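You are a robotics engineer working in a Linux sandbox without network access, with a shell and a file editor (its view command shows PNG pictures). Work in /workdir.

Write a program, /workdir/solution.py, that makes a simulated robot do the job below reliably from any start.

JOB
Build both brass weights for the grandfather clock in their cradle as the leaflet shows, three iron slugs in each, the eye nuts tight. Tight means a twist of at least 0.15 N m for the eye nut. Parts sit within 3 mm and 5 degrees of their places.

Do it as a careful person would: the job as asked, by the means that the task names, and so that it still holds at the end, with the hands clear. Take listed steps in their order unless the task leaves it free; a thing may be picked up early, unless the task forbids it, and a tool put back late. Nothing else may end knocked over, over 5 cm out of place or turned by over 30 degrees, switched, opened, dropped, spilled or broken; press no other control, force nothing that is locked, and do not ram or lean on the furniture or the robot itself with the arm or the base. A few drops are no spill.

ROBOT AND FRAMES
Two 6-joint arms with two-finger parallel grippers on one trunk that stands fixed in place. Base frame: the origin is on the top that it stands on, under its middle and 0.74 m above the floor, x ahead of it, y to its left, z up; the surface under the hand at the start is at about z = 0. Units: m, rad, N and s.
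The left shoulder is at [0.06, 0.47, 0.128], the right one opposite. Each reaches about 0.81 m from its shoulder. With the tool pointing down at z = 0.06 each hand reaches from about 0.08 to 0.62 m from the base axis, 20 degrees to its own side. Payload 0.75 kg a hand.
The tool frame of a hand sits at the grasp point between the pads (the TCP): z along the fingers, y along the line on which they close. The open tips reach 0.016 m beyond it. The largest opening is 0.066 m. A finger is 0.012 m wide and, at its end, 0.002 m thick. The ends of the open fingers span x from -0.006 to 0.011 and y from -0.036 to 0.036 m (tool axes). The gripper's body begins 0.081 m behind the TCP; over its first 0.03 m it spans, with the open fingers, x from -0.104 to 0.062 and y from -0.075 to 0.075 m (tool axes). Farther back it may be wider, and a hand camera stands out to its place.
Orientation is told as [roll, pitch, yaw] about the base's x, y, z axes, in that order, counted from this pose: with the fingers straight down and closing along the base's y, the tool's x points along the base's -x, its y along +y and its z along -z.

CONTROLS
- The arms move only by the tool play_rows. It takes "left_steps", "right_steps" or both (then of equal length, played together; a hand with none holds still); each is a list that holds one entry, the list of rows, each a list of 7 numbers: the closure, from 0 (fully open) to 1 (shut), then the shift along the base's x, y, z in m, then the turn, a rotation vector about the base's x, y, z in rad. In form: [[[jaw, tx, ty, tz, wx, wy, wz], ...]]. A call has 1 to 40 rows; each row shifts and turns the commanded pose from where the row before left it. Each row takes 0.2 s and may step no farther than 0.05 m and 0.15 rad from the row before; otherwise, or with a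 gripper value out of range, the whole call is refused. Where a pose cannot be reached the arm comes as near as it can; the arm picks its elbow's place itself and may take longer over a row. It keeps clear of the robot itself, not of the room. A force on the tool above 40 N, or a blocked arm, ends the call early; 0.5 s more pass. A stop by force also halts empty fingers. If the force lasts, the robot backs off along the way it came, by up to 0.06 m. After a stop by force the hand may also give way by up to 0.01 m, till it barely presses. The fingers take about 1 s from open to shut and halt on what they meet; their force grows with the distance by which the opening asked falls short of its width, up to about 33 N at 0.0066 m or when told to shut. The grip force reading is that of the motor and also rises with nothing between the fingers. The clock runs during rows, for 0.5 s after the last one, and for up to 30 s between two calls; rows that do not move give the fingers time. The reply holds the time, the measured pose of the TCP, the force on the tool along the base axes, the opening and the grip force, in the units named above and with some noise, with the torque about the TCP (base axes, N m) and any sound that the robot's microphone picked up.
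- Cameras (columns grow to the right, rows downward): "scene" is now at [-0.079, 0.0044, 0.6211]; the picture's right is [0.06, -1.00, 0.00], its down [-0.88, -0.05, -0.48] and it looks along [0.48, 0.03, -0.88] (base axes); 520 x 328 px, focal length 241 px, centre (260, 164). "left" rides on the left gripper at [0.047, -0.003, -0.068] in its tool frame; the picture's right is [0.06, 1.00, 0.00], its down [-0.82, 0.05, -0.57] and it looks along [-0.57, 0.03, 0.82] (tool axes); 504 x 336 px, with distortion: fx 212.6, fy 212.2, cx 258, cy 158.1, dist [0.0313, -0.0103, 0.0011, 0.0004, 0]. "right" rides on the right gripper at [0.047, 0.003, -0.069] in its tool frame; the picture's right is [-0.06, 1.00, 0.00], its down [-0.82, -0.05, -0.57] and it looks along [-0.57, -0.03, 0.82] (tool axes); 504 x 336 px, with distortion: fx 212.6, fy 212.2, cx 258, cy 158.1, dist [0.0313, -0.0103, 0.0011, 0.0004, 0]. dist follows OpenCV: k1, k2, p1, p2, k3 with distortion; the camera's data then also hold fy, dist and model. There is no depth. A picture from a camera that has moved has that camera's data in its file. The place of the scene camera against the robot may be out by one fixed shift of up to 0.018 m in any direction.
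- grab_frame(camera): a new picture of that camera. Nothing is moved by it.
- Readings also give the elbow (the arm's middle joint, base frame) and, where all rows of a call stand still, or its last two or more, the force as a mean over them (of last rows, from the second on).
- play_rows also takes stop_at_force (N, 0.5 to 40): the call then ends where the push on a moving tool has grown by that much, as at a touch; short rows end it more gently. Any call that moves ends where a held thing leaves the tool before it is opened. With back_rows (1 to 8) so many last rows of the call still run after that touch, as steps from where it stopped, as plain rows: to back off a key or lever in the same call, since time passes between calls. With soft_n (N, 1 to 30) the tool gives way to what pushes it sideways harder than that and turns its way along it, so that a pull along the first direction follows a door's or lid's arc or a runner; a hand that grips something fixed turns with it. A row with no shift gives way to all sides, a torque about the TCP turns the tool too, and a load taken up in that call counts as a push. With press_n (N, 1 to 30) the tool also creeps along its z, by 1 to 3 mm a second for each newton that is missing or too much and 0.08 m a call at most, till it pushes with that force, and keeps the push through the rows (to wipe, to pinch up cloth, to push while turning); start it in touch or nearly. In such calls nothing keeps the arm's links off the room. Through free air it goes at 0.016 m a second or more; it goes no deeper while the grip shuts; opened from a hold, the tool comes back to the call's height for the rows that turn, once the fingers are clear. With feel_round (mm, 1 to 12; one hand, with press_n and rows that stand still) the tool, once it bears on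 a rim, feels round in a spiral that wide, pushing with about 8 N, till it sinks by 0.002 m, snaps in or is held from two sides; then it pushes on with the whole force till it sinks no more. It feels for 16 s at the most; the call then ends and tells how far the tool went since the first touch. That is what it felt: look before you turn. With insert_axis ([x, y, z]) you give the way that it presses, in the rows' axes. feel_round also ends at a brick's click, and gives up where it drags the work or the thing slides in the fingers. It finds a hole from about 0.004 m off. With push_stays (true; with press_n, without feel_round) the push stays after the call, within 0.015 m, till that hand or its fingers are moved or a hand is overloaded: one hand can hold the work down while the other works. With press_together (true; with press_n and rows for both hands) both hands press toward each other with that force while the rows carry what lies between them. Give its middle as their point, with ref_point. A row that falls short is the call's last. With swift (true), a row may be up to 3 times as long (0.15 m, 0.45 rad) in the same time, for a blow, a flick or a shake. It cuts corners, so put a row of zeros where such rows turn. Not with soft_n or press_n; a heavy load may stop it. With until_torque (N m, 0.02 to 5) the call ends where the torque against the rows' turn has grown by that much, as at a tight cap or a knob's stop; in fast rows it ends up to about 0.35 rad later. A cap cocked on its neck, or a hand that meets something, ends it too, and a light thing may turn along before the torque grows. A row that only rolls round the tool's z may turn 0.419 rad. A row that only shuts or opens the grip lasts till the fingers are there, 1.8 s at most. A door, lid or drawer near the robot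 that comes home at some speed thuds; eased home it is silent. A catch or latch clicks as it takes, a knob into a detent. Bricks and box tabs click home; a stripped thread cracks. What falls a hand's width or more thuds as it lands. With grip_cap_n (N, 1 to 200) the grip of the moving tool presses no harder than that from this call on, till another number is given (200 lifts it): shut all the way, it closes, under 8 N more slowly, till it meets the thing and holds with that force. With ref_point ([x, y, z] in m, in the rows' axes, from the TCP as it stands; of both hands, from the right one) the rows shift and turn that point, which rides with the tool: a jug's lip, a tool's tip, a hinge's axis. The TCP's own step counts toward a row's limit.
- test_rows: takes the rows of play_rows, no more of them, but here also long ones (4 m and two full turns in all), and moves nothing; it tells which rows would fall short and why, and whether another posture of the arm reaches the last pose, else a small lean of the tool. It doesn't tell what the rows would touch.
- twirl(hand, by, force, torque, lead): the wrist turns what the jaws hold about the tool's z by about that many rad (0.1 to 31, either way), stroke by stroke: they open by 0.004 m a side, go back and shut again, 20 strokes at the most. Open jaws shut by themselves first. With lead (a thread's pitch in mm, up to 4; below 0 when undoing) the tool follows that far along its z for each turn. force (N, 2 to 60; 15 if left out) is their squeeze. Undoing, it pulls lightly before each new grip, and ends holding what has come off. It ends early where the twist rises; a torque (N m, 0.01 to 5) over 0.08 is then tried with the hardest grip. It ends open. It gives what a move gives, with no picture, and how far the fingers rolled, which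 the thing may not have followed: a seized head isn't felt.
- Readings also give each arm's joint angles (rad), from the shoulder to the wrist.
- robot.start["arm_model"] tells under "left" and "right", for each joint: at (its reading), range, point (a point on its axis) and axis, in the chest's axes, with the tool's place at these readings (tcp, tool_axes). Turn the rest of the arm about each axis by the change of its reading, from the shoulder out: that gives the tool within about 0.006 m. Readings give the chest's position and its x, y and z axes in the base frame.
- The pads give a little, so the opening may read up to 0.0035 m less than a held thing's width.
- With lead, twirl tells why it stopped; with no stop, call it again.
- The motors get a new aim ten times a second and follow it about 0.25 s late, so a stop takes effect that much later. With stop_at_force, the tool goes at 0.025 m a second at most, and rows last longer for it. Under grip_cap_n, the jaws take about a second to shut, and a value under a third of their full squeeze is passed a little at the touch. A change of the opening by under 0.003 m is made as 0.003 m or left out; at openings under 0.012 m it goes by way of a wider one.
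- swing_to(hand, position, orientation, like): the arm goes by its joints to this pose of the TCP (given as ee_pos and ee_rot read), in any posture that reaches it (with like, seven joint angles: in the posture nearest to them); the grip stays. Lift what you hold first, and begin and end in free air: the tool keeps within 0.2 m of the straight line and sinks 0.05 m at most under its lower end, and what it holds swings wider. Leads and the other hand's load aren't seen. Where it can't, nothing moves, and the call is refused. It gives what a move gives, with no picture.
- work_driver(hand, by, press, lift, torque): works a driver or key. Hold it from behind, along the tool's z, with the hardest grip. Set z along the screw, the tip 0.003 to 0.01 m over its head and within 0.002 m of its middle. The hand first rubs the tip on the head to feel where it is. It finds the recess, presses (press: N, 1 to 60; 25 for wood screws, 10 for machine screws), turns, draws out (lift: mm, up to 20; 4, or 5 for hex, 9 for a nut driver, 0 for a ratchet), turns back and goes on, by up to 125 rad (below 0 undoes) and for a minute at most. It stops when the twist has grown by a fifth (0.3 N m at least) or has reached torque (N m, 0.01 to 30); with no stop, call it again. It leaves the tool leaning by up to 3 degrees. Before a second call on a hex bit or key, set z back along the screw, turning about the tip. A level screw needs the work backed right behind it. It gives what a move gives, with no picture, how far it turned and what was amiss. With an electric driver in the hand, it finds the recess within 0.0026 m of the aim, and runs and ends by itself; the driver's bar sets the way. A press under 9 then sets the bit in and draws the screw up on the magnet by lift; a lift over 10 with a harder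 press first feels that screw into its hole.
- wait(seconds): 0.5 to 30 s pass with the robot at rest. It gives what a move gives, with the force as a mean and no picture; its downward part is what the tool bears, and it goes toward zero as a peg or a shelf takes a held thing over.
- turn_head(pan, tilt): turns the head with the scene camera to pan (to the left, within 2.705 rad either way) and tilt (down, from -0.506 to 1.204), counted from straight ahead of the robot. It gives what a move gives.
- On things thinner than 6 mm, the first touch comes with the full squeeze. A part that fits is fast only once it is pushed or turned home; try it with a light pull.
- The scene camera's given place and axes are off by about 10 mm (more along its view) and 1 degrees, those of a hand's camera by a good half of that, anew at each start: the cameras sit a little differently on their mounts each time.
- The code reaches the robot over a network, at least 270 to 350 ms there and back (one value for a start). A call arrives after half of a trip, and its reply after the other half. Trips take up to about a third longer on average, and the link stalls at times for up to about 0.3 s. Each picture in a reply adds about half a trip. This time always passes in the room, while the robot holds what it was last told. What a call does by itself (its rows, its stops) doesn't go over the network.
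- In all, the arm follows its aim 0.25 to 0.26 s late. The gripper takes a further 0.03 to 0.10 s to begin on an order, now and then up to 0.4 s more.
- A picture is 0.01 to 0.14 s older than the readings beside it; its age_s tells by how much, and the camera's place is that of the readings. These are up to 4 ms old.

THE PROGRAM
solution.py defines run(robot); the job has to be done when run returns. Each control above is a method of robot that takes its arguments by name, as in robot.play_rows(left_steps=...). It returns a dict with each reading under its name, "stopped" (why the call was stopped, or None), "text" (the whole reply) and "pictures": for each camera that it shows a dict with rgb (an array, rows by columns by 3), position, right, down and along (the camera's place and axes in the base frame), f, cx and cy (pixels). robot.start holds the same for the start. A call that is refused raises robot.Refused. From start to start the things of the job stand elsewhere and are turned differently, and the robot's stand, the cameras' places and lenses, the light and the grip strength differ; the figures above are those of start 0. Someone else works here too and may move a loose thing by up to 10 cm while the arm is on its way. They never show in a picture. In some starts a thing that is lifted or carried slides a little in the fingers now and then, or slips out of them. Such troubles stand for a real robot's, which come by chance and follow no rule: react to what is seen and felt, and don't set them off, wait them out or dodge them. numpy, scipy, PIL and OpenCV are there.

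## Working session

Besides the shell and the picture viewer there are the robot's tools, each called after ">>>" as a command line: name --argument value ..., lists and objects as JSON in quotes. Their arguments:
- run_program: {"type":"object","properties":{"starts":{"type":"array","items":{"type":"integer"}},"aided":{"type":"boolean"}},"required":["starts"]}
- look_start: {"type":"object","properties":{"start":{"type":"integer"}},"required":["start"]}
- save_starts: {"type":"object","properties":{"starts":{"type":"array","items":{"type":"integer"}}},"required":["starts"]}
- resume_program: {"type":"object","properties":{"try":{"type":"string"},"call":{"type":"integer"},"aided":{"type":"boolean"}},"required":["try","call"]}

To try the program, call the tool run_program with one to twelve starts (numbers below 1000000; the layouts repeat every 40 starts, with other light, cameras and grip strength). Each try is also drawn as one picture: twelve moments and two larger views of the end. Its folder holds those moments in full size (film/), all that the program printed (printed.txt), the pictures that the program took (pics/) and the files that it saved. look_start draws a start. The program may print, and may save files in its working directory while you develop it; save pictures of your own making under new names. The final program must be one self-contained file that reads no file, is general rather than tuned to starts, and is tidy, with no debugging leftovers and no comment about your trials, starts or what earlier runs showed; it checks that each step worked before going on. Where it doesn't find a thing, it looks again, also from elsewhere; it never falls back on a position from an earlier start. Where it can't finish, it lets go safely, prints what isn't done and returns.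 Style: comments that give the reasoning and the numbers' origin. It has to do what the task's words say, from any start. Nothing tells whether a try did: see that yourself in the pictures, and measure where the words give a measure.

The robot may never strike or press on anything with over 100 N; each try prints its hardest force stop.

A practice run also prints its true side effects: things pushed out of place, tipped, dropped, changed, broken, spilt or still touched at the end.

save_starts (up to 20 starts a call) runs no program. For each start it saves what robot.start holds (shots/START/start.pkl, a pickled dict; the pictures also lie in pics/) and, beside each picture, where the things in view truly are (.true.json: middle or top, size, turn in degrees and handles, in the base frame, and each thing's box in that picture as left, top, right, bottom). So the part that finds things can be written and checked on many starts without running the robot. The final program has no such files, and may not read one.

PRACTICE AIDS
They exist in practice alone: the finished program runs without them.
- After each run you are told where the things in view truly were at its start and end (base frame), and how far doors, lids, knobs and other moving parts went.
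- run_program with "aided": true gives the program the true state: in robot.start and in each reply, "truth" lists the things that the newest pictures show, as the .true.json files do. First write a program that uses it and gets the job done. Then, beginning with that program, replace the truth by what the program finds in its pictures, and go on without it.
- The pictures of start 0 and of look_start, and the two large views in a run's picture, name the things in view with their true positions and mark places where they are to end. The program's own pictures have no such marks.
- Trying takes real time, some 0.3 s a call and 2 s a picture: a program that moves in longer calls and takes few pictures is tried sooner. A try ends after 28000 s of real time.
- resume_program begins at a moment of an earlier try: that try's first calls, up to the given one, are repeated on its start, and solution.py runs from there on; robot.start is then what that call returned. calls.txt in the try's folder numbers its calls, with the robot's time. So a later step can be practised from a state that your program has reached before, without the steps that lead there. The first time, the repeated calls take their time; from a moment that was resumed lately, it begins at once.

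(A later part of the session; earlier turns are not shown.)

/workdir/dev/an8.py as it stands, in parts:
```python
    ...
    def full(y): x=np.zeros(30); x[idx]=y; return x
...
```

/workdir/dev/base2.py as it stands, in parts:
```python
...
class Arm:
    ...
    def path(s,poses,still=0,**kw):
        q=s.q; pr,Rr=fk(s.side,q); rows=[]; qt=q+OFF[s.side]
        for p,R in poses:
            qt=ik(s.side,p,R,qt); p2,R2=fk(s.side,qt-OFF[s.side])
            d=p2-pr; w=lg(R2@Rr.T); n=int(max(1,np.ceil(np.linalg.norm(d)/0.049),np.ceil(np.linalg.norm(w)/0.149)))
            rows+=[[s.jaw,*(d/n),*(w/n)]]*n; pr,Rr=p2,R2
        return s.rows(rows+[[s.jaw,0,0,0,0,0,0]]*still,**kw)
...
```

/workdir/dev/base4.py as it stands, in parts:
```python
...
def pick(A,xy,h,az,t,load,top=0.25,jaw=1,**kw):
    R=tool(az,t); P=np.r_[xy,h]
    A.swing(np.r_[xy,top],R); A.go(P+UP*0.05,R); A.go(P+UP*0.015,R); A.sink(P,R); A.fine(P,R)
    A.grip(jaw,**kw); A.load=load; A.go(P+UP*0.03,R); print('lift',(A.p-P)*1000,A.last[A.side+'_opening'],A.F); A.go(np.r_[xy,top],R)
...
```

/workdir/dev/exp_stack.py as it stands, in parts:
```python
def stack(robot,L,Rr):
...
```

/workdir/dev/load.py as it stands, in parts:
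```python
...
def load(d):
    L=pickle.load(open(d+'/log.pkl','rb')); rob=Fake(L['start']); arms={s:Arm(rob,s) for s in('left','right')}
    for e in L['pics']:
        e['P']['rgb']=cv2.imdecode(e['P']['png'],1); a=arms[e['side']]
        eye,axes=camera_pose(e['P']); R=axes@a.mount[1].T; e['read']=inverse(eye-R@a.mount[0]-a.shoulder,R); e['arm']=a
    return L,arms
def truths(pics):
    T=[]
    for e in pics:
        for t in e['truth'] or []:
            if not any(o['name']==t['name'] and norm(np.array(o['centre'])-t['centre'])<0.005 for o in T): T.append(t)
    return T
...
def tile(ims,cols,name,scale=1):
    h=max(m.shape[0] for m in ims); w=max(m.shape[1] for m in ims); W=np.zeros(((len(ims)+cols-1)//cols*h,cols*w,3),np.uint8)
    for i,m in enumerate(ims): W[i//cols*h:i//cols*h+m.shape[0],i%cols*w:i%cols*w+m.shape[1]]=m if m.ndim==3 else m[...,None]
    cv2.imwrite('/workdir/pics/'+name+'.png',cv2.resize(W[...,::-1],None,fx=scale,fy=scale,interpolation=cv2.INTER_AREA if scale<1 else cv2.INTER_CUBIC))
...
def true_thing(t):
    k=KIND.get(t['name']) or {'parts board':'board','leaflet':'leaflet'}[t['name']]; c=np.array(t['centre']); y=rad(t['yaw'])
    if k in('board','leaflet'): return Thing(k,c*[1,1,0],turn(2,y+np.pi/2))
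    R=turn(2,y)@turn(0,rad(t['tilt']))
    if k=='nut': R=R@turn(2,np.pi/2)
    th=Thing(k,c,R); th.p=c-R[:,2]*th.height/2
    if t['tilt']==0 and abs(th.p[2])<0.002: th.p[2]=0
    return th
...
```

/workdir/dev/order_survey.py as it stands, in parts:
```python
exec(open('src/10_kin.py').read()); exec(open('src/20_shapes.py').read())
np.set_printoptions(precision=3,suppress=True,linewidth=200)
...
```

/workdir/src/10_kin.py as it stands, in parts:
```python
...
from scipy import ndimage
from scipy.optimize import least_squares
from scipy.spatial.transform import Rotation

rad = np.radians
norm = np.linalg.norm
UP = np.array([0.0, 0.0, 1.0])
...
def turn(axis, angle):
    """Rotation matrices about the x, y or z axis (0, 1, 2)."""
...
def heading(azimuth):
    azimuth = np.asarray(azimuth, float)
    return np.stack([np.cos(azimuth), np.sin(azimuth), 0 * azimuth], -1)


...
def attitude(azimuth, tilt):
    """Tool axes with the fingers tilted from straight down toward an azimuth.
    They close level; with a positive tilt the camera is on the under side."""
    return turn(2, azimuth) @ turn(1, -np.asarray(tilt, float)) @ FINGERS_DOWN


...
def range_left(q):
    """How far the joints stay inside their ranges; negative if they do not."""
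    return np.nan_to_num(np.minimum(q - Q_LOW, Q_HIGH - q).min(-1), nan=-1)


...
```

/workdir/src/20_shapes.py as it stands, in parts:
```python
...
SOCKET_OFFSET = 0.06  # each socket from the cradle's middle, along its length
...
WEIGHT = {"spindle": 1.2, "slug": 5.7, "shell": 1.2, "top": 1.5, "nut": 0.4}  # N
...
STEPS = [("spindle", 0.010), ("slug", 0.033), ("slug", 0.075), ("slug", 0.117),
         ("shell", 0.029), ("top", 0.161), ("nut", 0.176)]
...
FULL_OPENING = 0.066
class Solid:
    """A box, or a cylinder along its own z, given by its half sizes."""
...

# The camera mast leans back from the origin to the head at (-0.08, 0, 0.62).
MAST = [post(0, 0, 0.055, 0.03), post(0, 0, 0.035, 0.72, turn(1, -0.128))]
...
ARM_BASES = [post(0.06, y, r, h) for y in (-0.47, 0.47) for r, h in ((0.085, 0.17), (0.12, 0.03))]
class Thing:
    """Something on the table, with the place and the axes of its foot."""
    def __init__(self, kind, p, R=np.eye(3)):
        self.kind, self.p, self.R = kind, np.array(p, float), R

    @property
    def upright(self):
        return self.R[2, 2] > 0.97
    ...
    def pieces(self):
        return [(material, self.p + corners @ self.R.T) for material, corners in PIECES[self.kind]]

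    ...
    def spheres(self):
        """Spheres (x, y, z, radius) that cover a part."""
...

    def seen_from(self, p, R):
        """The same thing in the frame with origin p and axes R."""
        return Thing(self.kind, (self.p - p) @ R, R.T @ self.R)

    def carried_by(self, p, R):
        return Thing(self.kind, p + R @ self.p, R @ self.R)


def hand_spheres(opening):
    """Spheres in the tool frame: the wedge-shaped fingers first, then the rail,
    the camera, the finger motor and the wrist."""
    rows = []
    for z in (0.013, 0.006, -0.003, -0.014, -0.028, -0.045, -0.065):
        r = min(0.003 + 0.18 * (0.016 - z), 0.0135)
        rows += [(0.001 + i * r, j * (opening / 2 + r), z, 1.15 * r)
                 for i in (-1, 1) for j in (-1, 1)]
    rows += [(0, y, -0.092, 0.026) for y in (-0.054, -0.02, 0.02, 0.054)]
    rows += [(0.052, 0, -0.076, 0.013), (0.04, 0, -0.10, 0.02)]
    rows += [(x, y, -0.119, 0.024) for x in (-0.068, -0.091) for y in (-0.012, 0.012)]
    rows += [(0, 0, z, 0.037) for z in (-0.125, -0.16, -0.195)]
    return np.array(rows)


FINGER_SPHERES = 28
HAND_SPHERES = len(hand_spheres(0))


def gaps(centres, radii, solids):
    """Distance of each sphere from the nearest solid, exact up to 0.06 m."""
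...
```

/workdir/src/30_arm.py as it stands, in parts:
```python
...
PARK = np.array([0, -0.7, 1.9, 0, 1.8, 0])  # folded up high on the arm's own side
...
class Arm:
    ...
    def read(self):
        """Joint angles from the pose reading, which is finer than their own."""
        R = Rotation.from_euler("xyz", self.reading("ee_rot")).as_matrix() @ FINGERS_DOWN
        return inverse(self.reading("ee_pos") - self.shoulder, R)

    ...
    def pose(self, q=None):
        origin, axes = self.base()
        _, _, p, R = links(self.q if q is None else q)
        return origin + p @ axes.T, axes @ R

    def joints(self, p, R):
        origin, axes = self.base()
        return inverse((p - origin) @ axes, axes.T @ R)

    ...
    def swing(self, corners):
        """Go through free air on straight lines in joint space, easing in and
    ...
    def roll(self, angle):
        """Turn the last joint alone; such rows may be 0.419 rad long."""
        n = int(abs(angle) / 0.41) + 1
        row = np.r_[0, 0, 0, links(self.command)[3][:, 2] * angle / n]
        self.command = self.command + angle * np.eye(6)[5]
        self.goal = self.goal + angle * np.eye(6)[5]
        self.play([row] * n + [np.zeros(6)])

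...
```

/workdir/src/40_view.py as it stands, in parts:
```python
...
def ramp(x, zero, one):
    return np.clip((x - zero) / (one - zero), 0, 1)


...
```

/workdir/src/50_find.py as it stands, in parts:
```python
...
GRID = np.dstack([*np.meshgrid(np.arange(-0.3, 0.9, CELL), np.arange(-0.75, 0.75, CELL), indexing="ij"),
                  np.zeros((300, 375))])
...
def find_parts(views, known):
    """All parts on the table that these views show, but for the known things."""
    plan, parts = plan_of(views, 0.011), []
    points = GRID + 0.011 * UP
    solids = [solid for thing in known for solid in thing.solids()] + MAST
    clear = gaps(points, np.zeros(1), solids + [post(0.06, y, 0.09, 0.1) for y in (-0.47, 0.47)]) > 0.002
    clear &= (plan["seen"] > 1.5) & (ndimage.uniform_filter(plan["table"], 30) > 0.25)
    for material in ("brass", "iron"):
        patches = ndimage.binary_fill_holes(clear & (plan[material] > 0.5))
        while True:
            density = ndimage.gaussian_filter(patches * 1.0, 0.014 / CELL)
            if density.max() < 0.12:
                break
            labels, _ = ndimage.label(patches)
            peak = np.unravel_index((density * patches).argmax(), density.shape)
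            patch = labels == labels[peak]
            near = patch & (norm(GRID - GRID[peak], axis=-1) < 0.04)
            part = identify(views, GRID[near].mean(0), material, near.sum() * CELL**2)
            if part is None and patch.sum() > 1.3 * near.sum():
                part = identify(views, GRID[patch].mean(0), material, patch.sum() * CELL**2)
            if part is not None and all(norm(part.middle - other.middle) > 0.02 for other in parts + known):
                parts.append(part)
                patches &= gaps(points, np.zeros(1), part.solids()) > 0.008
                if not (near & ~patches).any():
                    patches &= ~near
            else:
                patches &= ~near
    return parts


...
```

```bash
cd /workdir; python3 - <<'E'
s=open('src/50_find.py').read()
i=s.index('            if part is not None and all(norm(part.middle'); j=s.index('    return parts\n')
s=s[:i]+'''            if part is not None and gaps(part.spheres()[:, :3], np.zeros(1), solids).min() > 0.004:
                parts.append(part)
                solids += part.solids()
                patches &= gaps(points, np.zeros(1), part.solids()) > 0.008
            patches &= ~near | (norm(GRID - GRID[peak], axis=-1) > 0.03)
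'''+s[j:]
open('src/50_find.py','w').write(s)
s=open('src/10_kin.py').read()
s=s.replace("from scipy.optimize import least_squares\n","from scipy.sparse.csgraph import dijkstra\n")
open('src/10_kin.py','w').write(s)
s=open('src/20_shapes.py').read()
s=s.replace('''        self.kind, self.p, self.R = kind, np.array(p, float), R

''','''        self.kind, self.p, self.R = kind, np.array(p, float), R
        self.yaw_known = False  # of a spindle's square boss, which its disc hides

''')
i=s.index('    def seen_from'); j=s.index('def hand_spheres')
s=s[:i]+'''    def carried_by(self, p, R):
        """A copy, taken from the frame with origin p and axes R into the world."""
        thing = Thing(self.kind, p + R @ self.p, R @ self.R)
        thing.yaw_known = self.yaw_known
        return thing

    def seen_from(self, p, R):
        return self.carried_by(-p @ R, R.T)

    def copy(self):
        return self.carried_by(np.zeros(3), np.eye(3))


def solids_of(things):
    return [solid for thing in things for solid in thing.solids()]


def top_of(things):
    return max([corners[:, 2].max() for thing in things for _, corners in thing.pieces()], default=0.0)


'''+s[j:]
s=s.replace('''# The camera mast leans''','''TABLE = Solid((0, 0, -0.1), (2, 2, 0.1))
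# The camera mast leans''')
open('src/20_shapes.py','w').write(s)
E
sed -i 's/    solids = \[solid for thing in known for solid in thing.solids()\] + MAST/    solids = solids_of(known) + MAST/' src/50_find.py
cat > src/60_plan.py <<'E'


# ------------------------------------------------------------------ planning
# For each part: its width where it is gripped, and the grips as (tilt of the
# fingers from its axis, height on the axis, how far beyond the TCP that lies).
# Slugs are taken at a slant so that the rod passes in front of the hand, the
# flat tops and nuts with the very fingertips.
WIDTH = {"spindle": 0.005, "slug": 0.048, "shell": 0.055, "top": 0.056, "nut": 0.02}
GRIPS = {"spindle": [(tilt, 0.09, 0.004) for tilt in (40, 52, 64, -52)],
         "slug": [(32, 0.026, 0.002), (42, 0.026, 0.002), (51, 0.027, 0.003), (59, 0.031, 0.003),
                  (-48, 0.027, 0.003)],
         "shell": [(tilt, 0.115, 0.003) for tilt in (15, 32, 45, 58, -48)],
         "top": [(tilt, 0.0105, 0.011) for tilt in (0, 18, 32, 42)],
         "nut": [(tilt, 0.0075, 0.0105) for tilt in (60, 74, -60, -74)]}
SPINS = rad(np.arange(0, 360, 10))
ALWAYS_GOOD = 1.0  # the score of a pose with ample room all round


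def pre_opening(kind):
    return min(WIDTH[kind] + 0.024, FULL_OPENING)


def grip_poses(part):
    """Tool poses (grips x spins) that hold a part where it is."""
    tilt, height, beyond = np.array(GRIPS[part.kind]).T[..., None]
    R = part.R @ attitude(SPINS, rad(tilt))
    return part.p + height[..., None] * part.R[:, 2] - beyond[..., None] * R[..., 2], R


def own_gap(centres, radii):
    """Room between a hand and its own upper arm."""
    apart = norm(centres[..., :-10, None, :] - centres[..., None, -3:, :], axis=-1)
    return (apart - radii[:-10, None] - radii[-3:]).min((-1, -2))


def arm_gap(centres, radii, other):
    """Room between spheres and the other arm as it stands."""
    theirs, sizes = other.spheres(other.q, other.in_tool())
    square = (centres**2).sum(-1)[..., None] + (theirs**2).sum(-1) - 2 * centres @ theirs.T
    return (np.sqrt(np.maximum(square, 0)) - sizes).min(-1) - radii


class Scene:
    """What is known to be on the table."""

    def __init__(self, fixtures, loose):
        self.fixtures, self.loose = fixtures, loose
        self.cradle = fixtures[0]
        self.stacks = [[], []]
        self.doubtful = []  # room kept free round a part that has gone missing

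    def seat(self, index, height=0.0):
        return self.cradle.p + self.cradle.R[:, 1] * SOCKET_OFFSET * (2 * index - 1) + height * UP

    def things(self):
        return self.fixtures + self.loose + self.stacks[0] + self.stacks[1]

    def obstacles(self, without=()):
        # The window sill runs along behind the leaflet.
        sill = Solid(self.cradle.p + [0.65, 0, 0], (0.2, 2, 0.22))
        things = [thing for thing in self.things() if thing not in without]
        return solids_of(things) + MAST + ARM_BASES + [sill] + self.doubtful

    def columns(self, arm, part, p, R, beneath=()):
        """Judge tool poses that hold a part at rest on the table or on a stack.
        The hand comes straight down to such a pose and leaves straight up, both
        with the part and without. Gives a score, positive where this can be
        done, and the rise after which the arm is free to swing."""
        shape, p, R = p.shape[:-1], p.reshape(-1, 3), R.reshape(-1, 3, 3)
        score, rise = np.full(len(p), -1.0), np.zeros(len(p))
        can = (range_left(arm.joints(p, R)) > 0) & (np.abs(R[:, 2, 1]) < 0.3)
        if can.any():
            p, R = p[can], R[can]
            least = np.maximum(top_of([part, *beneath]) + 0.028 - p[:, 2],
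                               max(top_of(beneath) + 0.024 - part.p[2], 0.04))
            rises = np.c_[least[:, None] * np.linspace(0, 1, 6), least[:, None] + [0.03, 0.06, 0.1]]
            q = arm.joints(p[:, None] + rises[..., None] * UP, R[:, None])
            others, own = self.obstacles([part, *beneath]), [TABLE] + solids_of([part, *beneath])
            room = []
            for opening, heights in ((pre_opening(part.kind), slice(0, 5)), (FULL_OPENING, slice(5, 9))):
                centres, radii = arm.spheres(np.nan_to_num(q[:, heights]), hand_spheres(opening))
                close = gaps(centres, radii, own)
                close[..., :FINGER_SPHERES] += 0.02  # the fingers have to come near
                close[..., :FINGER_SPHERES][close[..., :FINGER_SPHERES] < 0.0185] = -1
                room.append(np.minimum(np.minimum(close, gaps(centres, radii, others)).min(-1),
                                       own_gap(centres, radii)))
            room = np.hstack(room)
            carried = part.spheres()
            lifted = gaps(carried[:, :3] + rises[..., None, None] * UP, carried[:, 3], others).min(-1)
            free = (room > 0.018) & (lifted > 0.012) & (np.arange(9) >= 5)
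            first, rows = free.argmax(1), np.arange(len(p))
            quality = np.minimum((room - 0.005) / 0.013, range_left(q) / 0.2)
            worst = np.minimum.accumulate(quality, 1)[rows, first]
            # Of equal poses, those with the forearm least rolled move most evenly.
            score[can] = np.where(free.any(1), np.minimum(worst, ALWAYS_GOOD)
                                  * (1 - 0.08 * np.abs(np.nan_to_num(q[:, 0, 3]))), -1)
            rise[can] = rises[rows, first]
        return score.reshape(shape), rise.reshape(shape)

    def grip_scores(self, arm, part, beneath=()):
        score = self.columns(arm, part, *grip_poses(part), beneath)[0]
        if part.kind == "nut" and not beneath:  # the fingers close in the plane of the eye
            score[:, np.abs(np.sin(SPINS)) > 0.01] = -1
        return score

    def fitting_scores(self, arm, kind, index, height):
        return self.grip_scores(arm, Thing(kind, self.seat(index, height), self.cradle.R),
                                [self.cradle] * (kind == "spindle") + self.stacks[index])

    def staging_spots(self, table):
        """Free places on the table before the robot, the most open first."""
        spots = GRID[::10, ::10][table[::10, ::10]]
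        spots = spots[(np.abs(spots[:, 0] - 0.28) < 0.24) & (np.abs(spots[:, 1]) < 0.36)]
        room = gaps(spots + 0.015 * UP, np.zeros(1), self.obstacles())
        order = np.argsort(0.1 * np.abs(spots[:, 1]) - np.minimum(room, 0.08))
        return spots[order[room[order] > 0.048]]

    def route(self, arm, other, goal):
        """Corners of a way in joint space, from a small random road map whose
        edges are only checked when a shortest way uses them."""
        start, in_tool, solids = arm.q, arm.in_tool(), self.obstacles() + [TABLE]
        ends, axes = arm.pose(np.array([start, goal]))

        def room(q):
            centres, radii = arm.spheres(q, in_tool)
            gap = np.minimum(gaps(centres, radii, solids), arm_gap(centres, radii, other) - 0.02)
            return np.minimum(gap.min(-1), own_gap(centres, radii) + 0.02)

        def lean(R):
            return np.arccos(np.clip((R @ arm.held.R[:, 2])[..., 2], -1, 1))

        def passable(q):
            """The arm may begin and end in a tight place if it gains room from
            there. A heavy part is kept near upright, so as not to swivel."""
            p, R = arm.pose(q)
            wanted = (end_room - 0.003 + 0.2 * norm(p[:, None] - ends, axis=-1)).min(-1)
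            good = room(q) > np.minimum(wanted, 0.03)
            if arm.held and arm.held.kind != "nut":
                good &= lean(R) < max(rad(30), lean(axes).max() + rad(10))
            return good

        def passable_edge(a, b):
            return passable(a + np.linspace(0, 1, int(np.abs(b - a).max() / 0.035) + 3)[:, None] * (b - a)).all()

        end_room = room(np.array([start, goal]))
        if passable_edge(start, goal):
            return [goal]
        random = np.random.default_rng(0)
        for count in (200, 700):
            like = random.integers(2, size=count)
            spread = random.uniform(0, 1, count)
            waist = np.array([start[0], goal[0]])
            about = turn(2, spread * (waist[1 - like] - waist[like] + random.normal(0, 0.3, count)))
            p = arm.shoulder + (about @ (ends[like] - arm.shoulder)[..., None])[..., 0]
            p += random.uniform(0, 0.2, (count, 1)) * UP
            p -= (random.uniform(0, 1, count)**2 * 0.4)[:, None] * (p - arm.shoulder) * [1, 1, 0]
            nodes = arm.joints(p, turn(2, spread * random.normal(0, 0.5, count)) @ about @ axes[like])
            nodes = np.vstack([nodes, PARK, nodes + spread[:, None] * (PARK - nodes)])
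            nodes = nodes[range_left(nodes) > 0]
            nodes = np.vstack([start, goal, nodes[passable(nodes)][:count // 3]])
            cost = norm((nodes[:, None] - nodes) * [1, 1, 1, 0.5, 0.5, 0.3], axis=-1) + 0.15
            checked = set()
            while len(checked) < count:
                length, before = dijkstra(cost, indices=0, return_predecessors=True)
                if not np.isfinite(length[1]):
                    break
                way = [1]
                while way[0] != 0:
                    way.insert(0, before[way[0]])
                for edge in zip(way, way[1:]):
                    if edge not in checked:
                        checked.add(edge)
                        if not passable_edge(*nodes[list(edge)]):
                            cost[edge] = cost[edge[::-1]] = np.inf
                            break
                else:
                    return list(nodes[way[1:]])
        return None

    def viewpoints(self, arm, other, points, elevations, distances, subjects=()):
        """Joint angles from which a hand camera sees these points, with the
        direction of sight and a score. The points come to lie just beyond the
        fingertips in the picture, 20 degrees from the tool's z."""
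        azimuth, elevation, distance = (g.ravel() for g in np.meshgrid(SPINS, rad(elevations), distances))
        sight = heading(azimuth) * np.cos(elevation)[:, None] - np.sin(elevation)[:, None] * UP
        eye = points.mean(0) - distance[:, None] * sight
        R = attitude(azimuth, rad(70) - elevation)
        q = arm.joints(eye - R @ arm.mount[0], R)
        can = range_left(q) > 0.02
        q, eye, sight, distance = q[can], eye[can], sight[can], distance[can]
        centres, radii = arm.spheres(q, hand_spheres(FULL_OPENING))
        room = np.minimum(gaps(centres, radii, self.obstacles() + [TABLE]),
                          arm_gap(centres, radii, other) - 0.03).min(-1)
        room = np.minimum(room, own_gap(centres, radii) + 0.02)
        rays = points[:, None] + np.linspace(0.2, 0.9, 12)[:, None] * (eye[:, None, None] - points[:, None])
        clear = np.minimum(gaps(rays, np.zeros(1), self.obstacles(subjects)), arm_gap(rays, 0, other))
        shown = ramp(clear.min(-1), 0.0, 0.01).mean(-1)
        score = shown * ramp(room, 0.02, 0.03) * np.sqrt(min(distances) / distance)
        good = (score > 0.2) & (shown > 0.6)
        return q[good], sight[good], score[good]


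def match_grips(pick, put, part, into_socket):
    """Scores for carrying a part with each grip and spin. A round part can be
    put down facing any way. A spindle fits its socket in four ways only, and as
    long as its boss has not been seen it should be possible to meet any."""
    if not into_socket:
        reach = put.max(1, keepdims=True)
    else:
        quarters = put.reshape(len(put), 4, -1).max(1)
        if part.yaw_known:
            reach = np.tile(np.minimum(quarters, np.roll(quarters, 1, 1)), 4)
        else:
            reach = np.maximum(quarters, 0).mean(1, keepdims=True)
    return np.minimum(pick, reach) * (1 + 0.1 * np.maximum(pick, reach))
E
cat > dev/ev_plan.py <<'E'
exec(open('dev/load.py').read())
sys.path.insert(0,'.'); from tools_truth import things as tt
import json,re,os
def layout(s):
    T=[true_thing(t) for t in tt(s)]
    for d in glob.glob('runs/0[2-9][6-9]_start*')+glob.glob('runs/0[3-9]*_start*'):
        if int(d.split('start')[1])%40==s and os.path.exists(d+'/log.pkl') and sum(t.kind in WEIGHT for t in T)<14:
            U=[true_thing(t) for t in truths(pickle.load(open(d+'/log.pkl','rb'))['pics'][:24])]
            if len(U)>len(T): T=U
    b=[t for t in T if t.kind=='board']
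    if not b: return None
    c=b[0].p-[.11,.28,0]; c=np.r_[np.round((c[0]-.03)/.05)*.05+.03,np.round((c[1]-.03)/.05)*.05+.03,0]
    lf=[t for t in T if t.kind=='leaflet'] or [Thing('leaflet',c+[.29,0,0])]
    return Scene([Thing('cradle',c),b[0],lf[0]],[t for t in T if t.kind in WEIGHT])
class StillArm(Arm):
    def __init__(s,side):
        s.side=side; s.shoulder=np.array([.06,.47 if side=='left' else -.47,.128]); s.errors=np.zeros(17); s.held=None; s._q=PARK.copy(); s.mount=(np.array([.047,0,-.0685]),None); s.op=.066
    q=property(lambda s:s._q)
    def reading(s,n): return s.op
if __name__=='__main__':
  for s in map(int,sys.argv[1:]) if sys.argv[1:] else range(40):
    S=layout(s)
    if S is None: print(s,'none'); continue
    arms=[StillArm('left'),StillArm('right')]; out=[]; t0=time.time(); n=len(S.loose)
    for kind,h in STEPS:
        todo=[0,1]
        while todo:
            P=[p for p in S.loose if p.kind==kind]
            put={(a,i):S.fitting_scores(a,kind,i,h) for a in arms for i in todo}; pick={(a,p):S.grip_scores(a,p) for a in arms for p in P}
            opts=[(match_grips(pick[a,p],put[a,i],p,kind=='spindle').max(),a,p,i) for a in arms for p in P for i in todo]
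            best={i:max([o for o in opts if o[3]==i],key=lambda o:o[0],default=(-1,None,None,i)) for i in todo}
            good=[o for o in best.values() if o[0]>0.15]
            if good: v,a,p,i=min(good,key=lambda o:o[0]); out.append(a.side[0].upper()+'%d'%min(9,v*10))
            else:
                i=todo[0]; pv=max(put[a,i].max() for a in arms); kv,p=max([(pick[a,p].max(),p) for a in arms for p in P],key=lambda o:o[0],default=(9,None))
                out.append('~'+('PUT%.1f'%pv if pv<.15 else '')+('PICK%.1f'%kv if kv<.15 else '')+'~')
            if p: S.loose.remove(p)
            S.stacks[i].append(Thing(kind,S.seat(i,h))); todo.remove(i)
        out.append('|')
    print(s,S.cradle.p[:2],n,''.join(out),round(time.time()-t0,1))
E
export OMP_NUM_THREADS=1; python3 dev/ev_plan.py
```

```text
0 [ 0.28 -0.02] 14 L9L9|L9L9|L9L9|L9~PICK0.1~|R9R9|L9R9|R9~PICK-0.5~| 4.3
1 [ 0.33 -0.07] 14 R9L2|R9L9|L9L9|L9L8|R9R9|L9R9|R9~PICK-1.0~| 3.7
2 [0.33 0.03] 14 L9L9|L9L9|L9L9|L9~PICK-0.1~|R9L9|R9R9|R9R7| 4.0
3 [0.18 0.03] 14 R9L9|L9L9|L9L9|L9R4|L9R9|R9R9|R9~PICK0.1~| 5.0
4 [0.38 0.03] 14 L9L9|L9L9|L9L9|L9~PICK-0.8~|R9L9|R9R9|R9R9| 3.9
5 [ 0.38 -0.12] 14 R9R9|R9R9|R9L9|L2L9|R9R9|R9R6|R9~PICK-1.0~| 3.9
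6 [ 0.33 -0.07] 14 R9L2|R9R9|R9L9|R9L9|R9R9|R9R9|R9R9| 4.1
7 [ 0.38 -0.12] 14 R9R8|R9R9|R9R9|R9L9|R9R9|L9R9|R9~PICK-1.0~| 4.1
8 [ 0.38 -0.02] 14 L9L9|L9R9|R9L9|L9~PICK-0.7~|R9R9|R9R9|R9~PICK-1.0~| 4.0
9 [ 0.33 -0.12] 14 R6L9|R2L9|R5L9|R6L9|R9R9|R9R9|L7R2| 4.2
10 [ 0.33 -0.07] 14 R8L2|R9L9|R9L9|L9L9|R9R9|R9R9|R9~PICK-1.0~| 4.3
11 [ 0.33 -0.02] 14 L9L5|L9R9|R9L9|L9L4|R9R9|R9R9|~~~PICK-1.0~| 4.4
12 [ 0.33 -0.02] 14 L9L5|R9L9|R9L9|L9L9|R9R7|R9R9|R9~PICK-0.3~| 4.4
13 [ 0.28 -0.12] 14 R9R9|R9R9|R7L9|L9L6|R9R9|R9R9|~PICK-1.0~~PICK-1.0~| 4.2
14 [ 0.33 -0.07] 14 R9L8|R9R9|L9L9|L9L5|R9R9|R9R4|R9R8| 4.2
15 [ 0.38 -0.02] 14 L9R9|R9L9|L9L9|L9L9|R9R9|L9R8|R9R6| 3.7
16 [0.33 0.08] 14 L9L9|L9L9|L9R7|L9L2|R9L9|L9L9|R4~PICK-1.0~| 4.2
17 [ 0.23 -0.12] 14 R9R9|R9L9|R9L9|R7~PICK0.1~|R9R9|R9R9|~PICK-0.7~~PICK-1.0~| 5.5
18 [ 0.33 -0.02] 13 L9L5|R9L9|L9R9|L9L9|R9R9|R9~~|R9R9| 4.4
19 [ 0.38 -0.02] 14 L9L8|R9L9|R9L9|L9L9|R9R9|R9R9|R9~PICK-1.0~| 4.1
20 [0.33 0.03] 14 L9R9|R9L9|L9L9|L9L9|L9R9|L9R9|R9~PICK-1.0~| 4.0
21 [0.33 0.03] 14 R9L9|R9L9|L9L6|L9L9|L9R9|L9L9|R9~~| 4.4
22 [0.38 0.03] 14 L9L9|R9L9|L9L9|L9~PICK-0.3~|R9L9|R9R9|R9~~| 4.1
23 [0.38 0.03] 14 L9L9|L9L9|L9L9|L9L3|R8R9|R9L9|R9R9| 4.1
24 [0.33 0.03] 14 L9L9|L9L9|L9L9|L9L9|R9R9|R9R7|R9R7| 4.0
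25 [ 0.38 -0.02] 14 L9L9|R9L9|L9L9|L9L9|R9R9|R9R9|~PICK-1.0~~PICK-1.0~| 4.2
26 [0.33 0.08] 14 L9L9|L9L9|L9L9|L9L9|L9R9|L9R9|L9R9| 4.7
27 [ 0.38 -0.02] 14 L7L9|L9R9|L9L9|L9L9|R9R2|R7R9|R9~PICK-1.0~| 4.3
28 [ 0.33 -0.07] 14 R9L2|R9L9|R9L9|L3~~|R9R9|L9R9|~PICK-1.0~~PICK-1.0~| 4.5
29 [ 0.33 -0.07] 14 R7L8|R9L9|R9L9|L9L9|R9R9|R9R9|R9~~| 4.2
30 [ 0.28 -0.02] 14 L9L6|L9L9|L9R9|L9L9|L9R9|R9R9|R6~PICK-1.0~| 4.6
31 [0.28 0.08] 14 L9L9|L9L9|L9L9|L9~PICK-0.0~|L9R9|R9R9|R9R9| 4.3
32 [ 0.38 -0.02] 14 L9L9|L9L9|R9L9|L9R8|R9R5|R9R9|~PICK-1.0~~PICK-1.0~| 3.8
33 [ 0.38 -0.02] 11 L9L4|R9L9|L9L9|~PICK0.0~~~|R9~~|R9R9|R2~~| 2.8
34 [ 0.38 -0.12] 14 R8L9|R9R9|R9L9|L2L9|R9R9|R9R9|R9R9| 3.6
35 [0.33 0.08] 14 L9L9|L9L9|L9L9|L9L9|L9R9|R9R9|~PICK-0.1~~PICK-1.0~| 3.9
36 [ 0.38 -0.12] 9 R9L9|L9R9|R9L9|~~~~|R9~~|R9~~|~PICK-1.0~~~| 2.4
37 [0.33 0.08] 14 L9L9|L9L9|L9L9|L9L7|L9R9|L9R7|R9~~| 3.8
38 [ 0.33 -0.07] 14 L6L8|L9R9|R9L9|L9L9|R9R3|R9R5|~~~PICK-1.0~| 4.3
39 [ 0.38 -0.07] 14 R8L9|L9R9|R9L9|R9L9|R9R8|R9R9|R8~PICK-0.4~| 3.9
```

```bash
cd /workdir; ls; ls src dev; wc -l src/*.py; cat src/10_kin.py src/20_shapes.py
```

```text
dev
pics
runs
shots
solution.py
src
start0
tools_truth.py
dev:
an1.pkl
an1.py
an10.py
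an2.py
an3.py
an4.py
an5.py
an6.py
an7.py
an8.py
an9.py
base0.py
base1.py
base2.py
base3.py
base4.py
base5.py
design_survey.py
dims.py
ev_plan.py
ev_survey.py
exp_stack.py
fit.py
geo.py
hooks.py
kin.py
kin_old.py
load.py
order_survey.py
shapes_old.py
sheet.py

src:
10_kin.py
20_shapes.py
30_arm.py
40_view.py
50_find.py
60_plan.py
  106 src/10_kin.py
  160 src/20_shapes.py
  173 src/30_arm.py
  148 src/40_view.py
  269 src/50_find.py
  215 src/60_plan.py
 1071 total
import cv2
import numpy as np
from scipy import ndimage
from scipy.sparse.csgraph import dijkstra
from scipy.spatial.transform import Rotation

rad = np.radians
norm = np.linalg.norm
UP = np.array([0.0, 0.0, 1.0])


class Trouble(Exception):
    """A step did not work; the caller looks again and retries or gives up."""


# ---------------------------------------------------------------- kinematics
# Link lengths follow from robot.start["arm_model"]. Joints: waist, shoulder,
# elbow, forearm roll, wrist pitch, wrist roll.
UPPER_ARM = np.array([0.05955, 0.0, 0.3])
FOREARM = 0.3
HAND = 0.1998
# The ranges less a margin for the offsets of the readings. The elbow stays bent
# and the wrist pitch above 0.3 rad, as the arm cannot follow rows through a
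# singular posture. Within this box every straight line in joint space is safe.
Q_LOW = np.array([-2.6, -1.7, 0.5, -2.8, 0.32, -2.85])
Q_HIGH = np.array([2.6, 1.15, 2.95, 2.8, 2.08, 2.85])
FINGERS_DOWN = np.diag([-1.0, 1.0, -1.0])


def turn(axis, angle):
    """Rotation matrices about the x, y or z axis (0, 1, 2)."""
    angle = np.asarray(angle, float)
    i, j = (axis + 1) % 3, (axis + 2) % 3
    m = np.zeros(angle.shape + (3, 3))
    m[..., axis, axis] = 1
    m[..., i, i] = m[..., j, j] = np.cos(angle)
    m[..., j, i] = np.sin(angle)
    m[..., i, j] = -m[..., j, i]
    return m


def from_rotvec(w):
    return Rotation.from_rotvec(w).as_matrix()


def to_rotvec(R):
    return Rotation.from_matrix(R).as_rotvec()


def heading(azimuth):
    azimuth = np.asarray(azimuth, float)
    return np.stack([np.cos(azimuth), np.sin(azimuth), 0 * azimuth], -1)


def bearing(v):
    return np.arctan2(v[..., 1], v[..., 0])


def wrap(angle, period=2 * np.pi):
    return (angle + period / 2) % period - period / 2


def unit(v):
    return v / np.maximum(norm(v, axis=-1, keepdims=True), 1e-12)


def attitude(azimuth, tilt):
    """Tool axes with the fingers tilted from straight down toward an azimuth.
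    They close level; with a positive tilt the camera is on the under side."""
    return turn(2, azimuth) @ turn(1, -np.asarray(tilt, float)) @ FINGERS_DOWN


def links(q):
    """Elbow, wrist, TCP and tool axes, seen from the shoulder, for joint angles
    of shape (..., 6)."""
    R = turn(2, q[..., 0]) @ turn(1, q[..., 1])
    elbow = R @ UPPER_ARM
    R = R @ turn(1, q[..., 2])
    wrist = elbow + FOREARM * R[..., 2]
    R = R @ turn(2, q[..., 3]) @ turn(1, q[..., 4]) @ turn(2, q[..., 5])
    return elbow, wrist, wrist + HAND * R[..., 2], R


def inverse(p, R):
    """Joint angles (elbow up, wrist pitch positive); NaN out of reach."""
    w = p - HAND * R[..., 2]
    d, upper = norm(w, axis=-1), norm(UPPER_ARM)
    lean = np.arctan2(norm(w[..., :2], axis=-1), w[..., 2])
    with np.errstate(invalid="ignore"):
        first = lean - np.arccos((upper**2 + d**2 - FOREARM**2) / (2 * upper * d))
        second = lean + np.arccos((FOREARM**2 + d**2 - upper**2) / (2 * FOREARM * d))
    lift = first - np.arctan2(UPPER_ARM[0], UPPER_ARM[2])
    M = np.swapaxes(turn(2, bearing(w)) @ turn(1, second), -1, -2) @ R
    return np.stack([bearing(w), lift, second - lift,
                     np.arctan2(M[..., 1, 2], M[..., 0, 2]),
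                     np.arccos(np.clip(M[..., 2, 2], -1, 1)),
                     np.arctan2(M[..., 2, 1], -M[..., 2, 0])], -1)


def range_left(q):
    """How far the joints stay inside their ranges; negative if they do not."""
    return np.nan_to_num(np.minimum(q - Q_LOW, Q_HIGH - q).min(-1), nan=-1)


def rotation_angle(Ra, Rb):
    return np.arccos(np.clip(((Ra * Rb).sum((-1, -2)) - 1) / 2, -1, 1))


# -------------------------------------------------------------------- shapes
# Sizes were measured in close pictures. A thing is made of convex pieces, each
# with its material and its corners; the origin is in the middle of its foot.
def lathe(*rims, corners=40):
    """Corners of a turned piece, from its rims (radius, height)."""
    ring = heading((np.arange(corners) + 0.5) * 2 * np.pi / corners)
    return np.vstack([r * ring + z * UP for r, z in rims])


def block(width, length, low, high, y=0.0):
    return np.array([(i * width / 2, y + j * length / 2, z)
                     for i in (-1, 1) for j in (-1, 1) for z in (low, high)])


SOCKET_OFFSET = 0.06  # each socket from the cradle's middle, along its length
CRADLE_TOP = 0.024
RING_MIDDLE, RING_RADIUS, WIRE_RADIUS = 0.0275, 0.012, 0.0024
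EYE = lathe(*[(RING_RADIUS + WIRE_RADIUS * np.cos(a), WIRE_RADIUS * np.sin(a))
              for a in rad([-75, -38, 0, 38, 75])], corners=28) @ turn(1, np.pi / 2) + RING_MIDDLE * UP
PIECES = {
    "spindle": [("brass", block(0.014, 0.014, 0, 0.014)),
                ("brass", lathe((0.028, 0.0145), (0.028, 0.019), (0.0262, 0.0225))),
                ("steel", lathe((0.0025, 0.023), (0.0025, 0.175), corners=16))],
    "slug": [("iron", lathe((0.023, 0), (0.024, 0.001), (0.024, 0.041), (0.023, 0.042)))],
    "shell": [("brass", lathe((0.0274, 0), (0.0274, 0.138)))],
    "top": [("brass", lathe((0.024, 0), (0.028, 0.0075), (0.028, 0.013), (0.012, 0.015)))],
    "nut": [("brass", lathe((0.0102, 0), (0.0078, 0.015))), ("brass", EYE)],
    "cradle": [("wood", block(0.083, 0.229, 0, CRADLE_TOP))]
    + [("hole", block(0.015, 0.015, CRADLE_TOP, CRADLE_TOP, y)) for y in (-SOCKET_OFFSET, SOCKET_OFFSET)],
    "board": [("wood", block(0.072, 0.170, 0, 0.018))],
    "leaflet": [("paper", block(0.193, 0.42, 0, 0.265))],
}
WEIGHT = {"spindle": 1.2, "slug": 5.7, "shell": 1.2, "top": 1.5, "nut": 0.4}  # N
# The leaflet's steps: what goes on, and how high its foot ends above the table.
STEPS = [("spindle", 0.010), ("slug", 0.033), ("slug", 0.075), ("slug", 0.117),
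         ("shell", 0.029), ("top", 0.161), ("nut", 0.176)]
ROD_TIP = 0.185
FULL_OPENING = 0.066


class Solid:
    """A box, or a cylinder along its own z, given by its half sizes."""

    def __init__(self, centre, half, R=np.eye(3), cylinder=False):
        self.centre, self.half = np.array(centre, float), np.array(half, float)
        self.R, self.cylinder = R, cylinder

    def distance(self, points):
        local = np.abs((points - self.centre) @ self.R)
        if self.cylinder:
            local[..., 0] = np.hypot(local[..., 0], local[..., 1])
            local[..., 1] = 0
        over = local - self.half
        x, y, z = over[..., 0], over[..., 1], over[..., 2]
        outside = np.maximum(x, 0)**2 + np.maximum(y, 0)**2 + np.maximum(z, 0)**2
        return np.sqrt(outside) + np.minimum(np.maximum(np.maximum(x, y), z), 0)


def post(x, y, radius, height, R=np.eye(3)):
    return Solid(np.array([x, y, 0]) + R[:, 2] * height / 2, (radius, radius, height / 2), R, True)


TABLE = Solid((0, 0, -0.1), (2, 2, 0.1))
# The camera mast leans back from the origin to the head at (-0.08, 0, 0.62).
MAST = [post(0, 0, 0.055, 0.03), post(0, 0, 0.035, 0.72, turn(1, -0.128))]
# The robot stops short of its own arm bases, so they are drawn generously.
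ARM_BASES = [post(0.06, y, r, h) for y in (-0.47, 0.47) for r, h in ((0.085, 0.17), (0.12, 0.03))]


class Thing:
    """Something on the table, with the place and the axes of its foot."""

    def __init__(self, kind, p, R=np.eye(3)):
        self.kind, self.p, self.R = kind, np.array(p, float), R
        self.yaw_known = False  # of a spindle's square boss, which its disc hides

    @property
    def upright(self):
        return self.R[2, 2] > 0.97

    @property
    def height(self):
        return max(corners[:, 2].max() for _, corners in PIECES[self.kind])

    @property
    def middle(self):
        return self.p + self.R[:, 2] * self.height / 2

    def pieces(self):
        return [(material, self.p + corners @ self.R.T) for material, corners in PIECES[self.kind]]

    def solids(self):
        solids = []
        for material, corners in PIECES[self.kind]:
            low, high = corners.min(0), corners.max(0)
            if material != "hole":
                solids.append(Solid(self.p + self.R @ (low + high) / 2, (high - low) / 2, self.R,
                                    cylinder=len(corners) > 8 and corners is not EYE))
        return solids

    def spheres(self):
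        """Spheres (x, y, z, radius) that cover a part."""
        rows = []
        for solid in self.solids():
            n = int(solid.half[2] / 0.0125) + 1
            for z in solid.half[2] * ((2 * np.arange(n) + 1) / n - 1):
                rows.append([*(solid.centre + self.R[:, 2] * z),
                             np.hypot(solid.half[1], solid.half[2] / n)])
        return np.array(rows)

    def carried_by(self, p, R):
        """A copy, taken from the frame with origin p and axes R into the world."""
        thing = Thing(self.kind, p + R @ self.p, R @ self.R)
        thing.yaw_known = self.yaw_known
        return thing

    def seen_from(self, p, R):
        return self.carried_by(-p @ R, R.T)

    def copy(self):
        return self.carried_by(np.zeros(3), np.eye(3))


def solids_of(things):
    return [solid for thing in things for solid in thing.solids()]


def top_of(things):
    return max([corners[:, 2].max() for thing in things for _, corners in thing.pieces()], default=0.0)


def hand_spheres(opening):
    """Spheres in the tool frame: the wedge-shaped fingers first, then the rail,
    the camera, the finger motor and the wrist."""
    rows = []
    for z in (0.013, 0.006, -0.003, -0.014, -0.028, -0.045, -0.065):
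        r = min(0.003 + 0.18 * (0.016 - z), 0.0135)
        rows += [(0.001 + i * r, j * (opening / 2 + r), z, 1.15 * r)
                 for i in (-1, 1) for j in (-1, 1)]
    rows += [(0, y, -0.092, 0.026) for y in (-0.054, -0.02, 0.02, 0.054)]
    rows += [(0.052, 0, -0.076, 0.013), (0.04, 0, -0.10, 0.02)]
    rows += [(x, y, -0.119, 0.024) for x in (-0.068, -0.091) for y in (-0.012, 0.012)]
    rows += [(0, 0, z, 0.037) for z in (-0.125, -0.16, -0.195)]
    return np.array(rows)


FINGER_SPHERES = 28
HAND_SPHERES = len(hand_spheres(0))


def gaps(centres, radii, solids):
    """Distance of each sphere from the nearest solid, exact up to 0.06 m."""
    best = np.full(centres.shape[:-1], 1.0)
    for solid in solids:
        box = np.abs(solid.R) @ solid.half + 0.06 + radii.max()
        near = (np.abs(centres - solid.centre) < box).all(-1)
        best[near] = np.minimum(best[near], solid.distance(centres[near]))
    return best - radii
```

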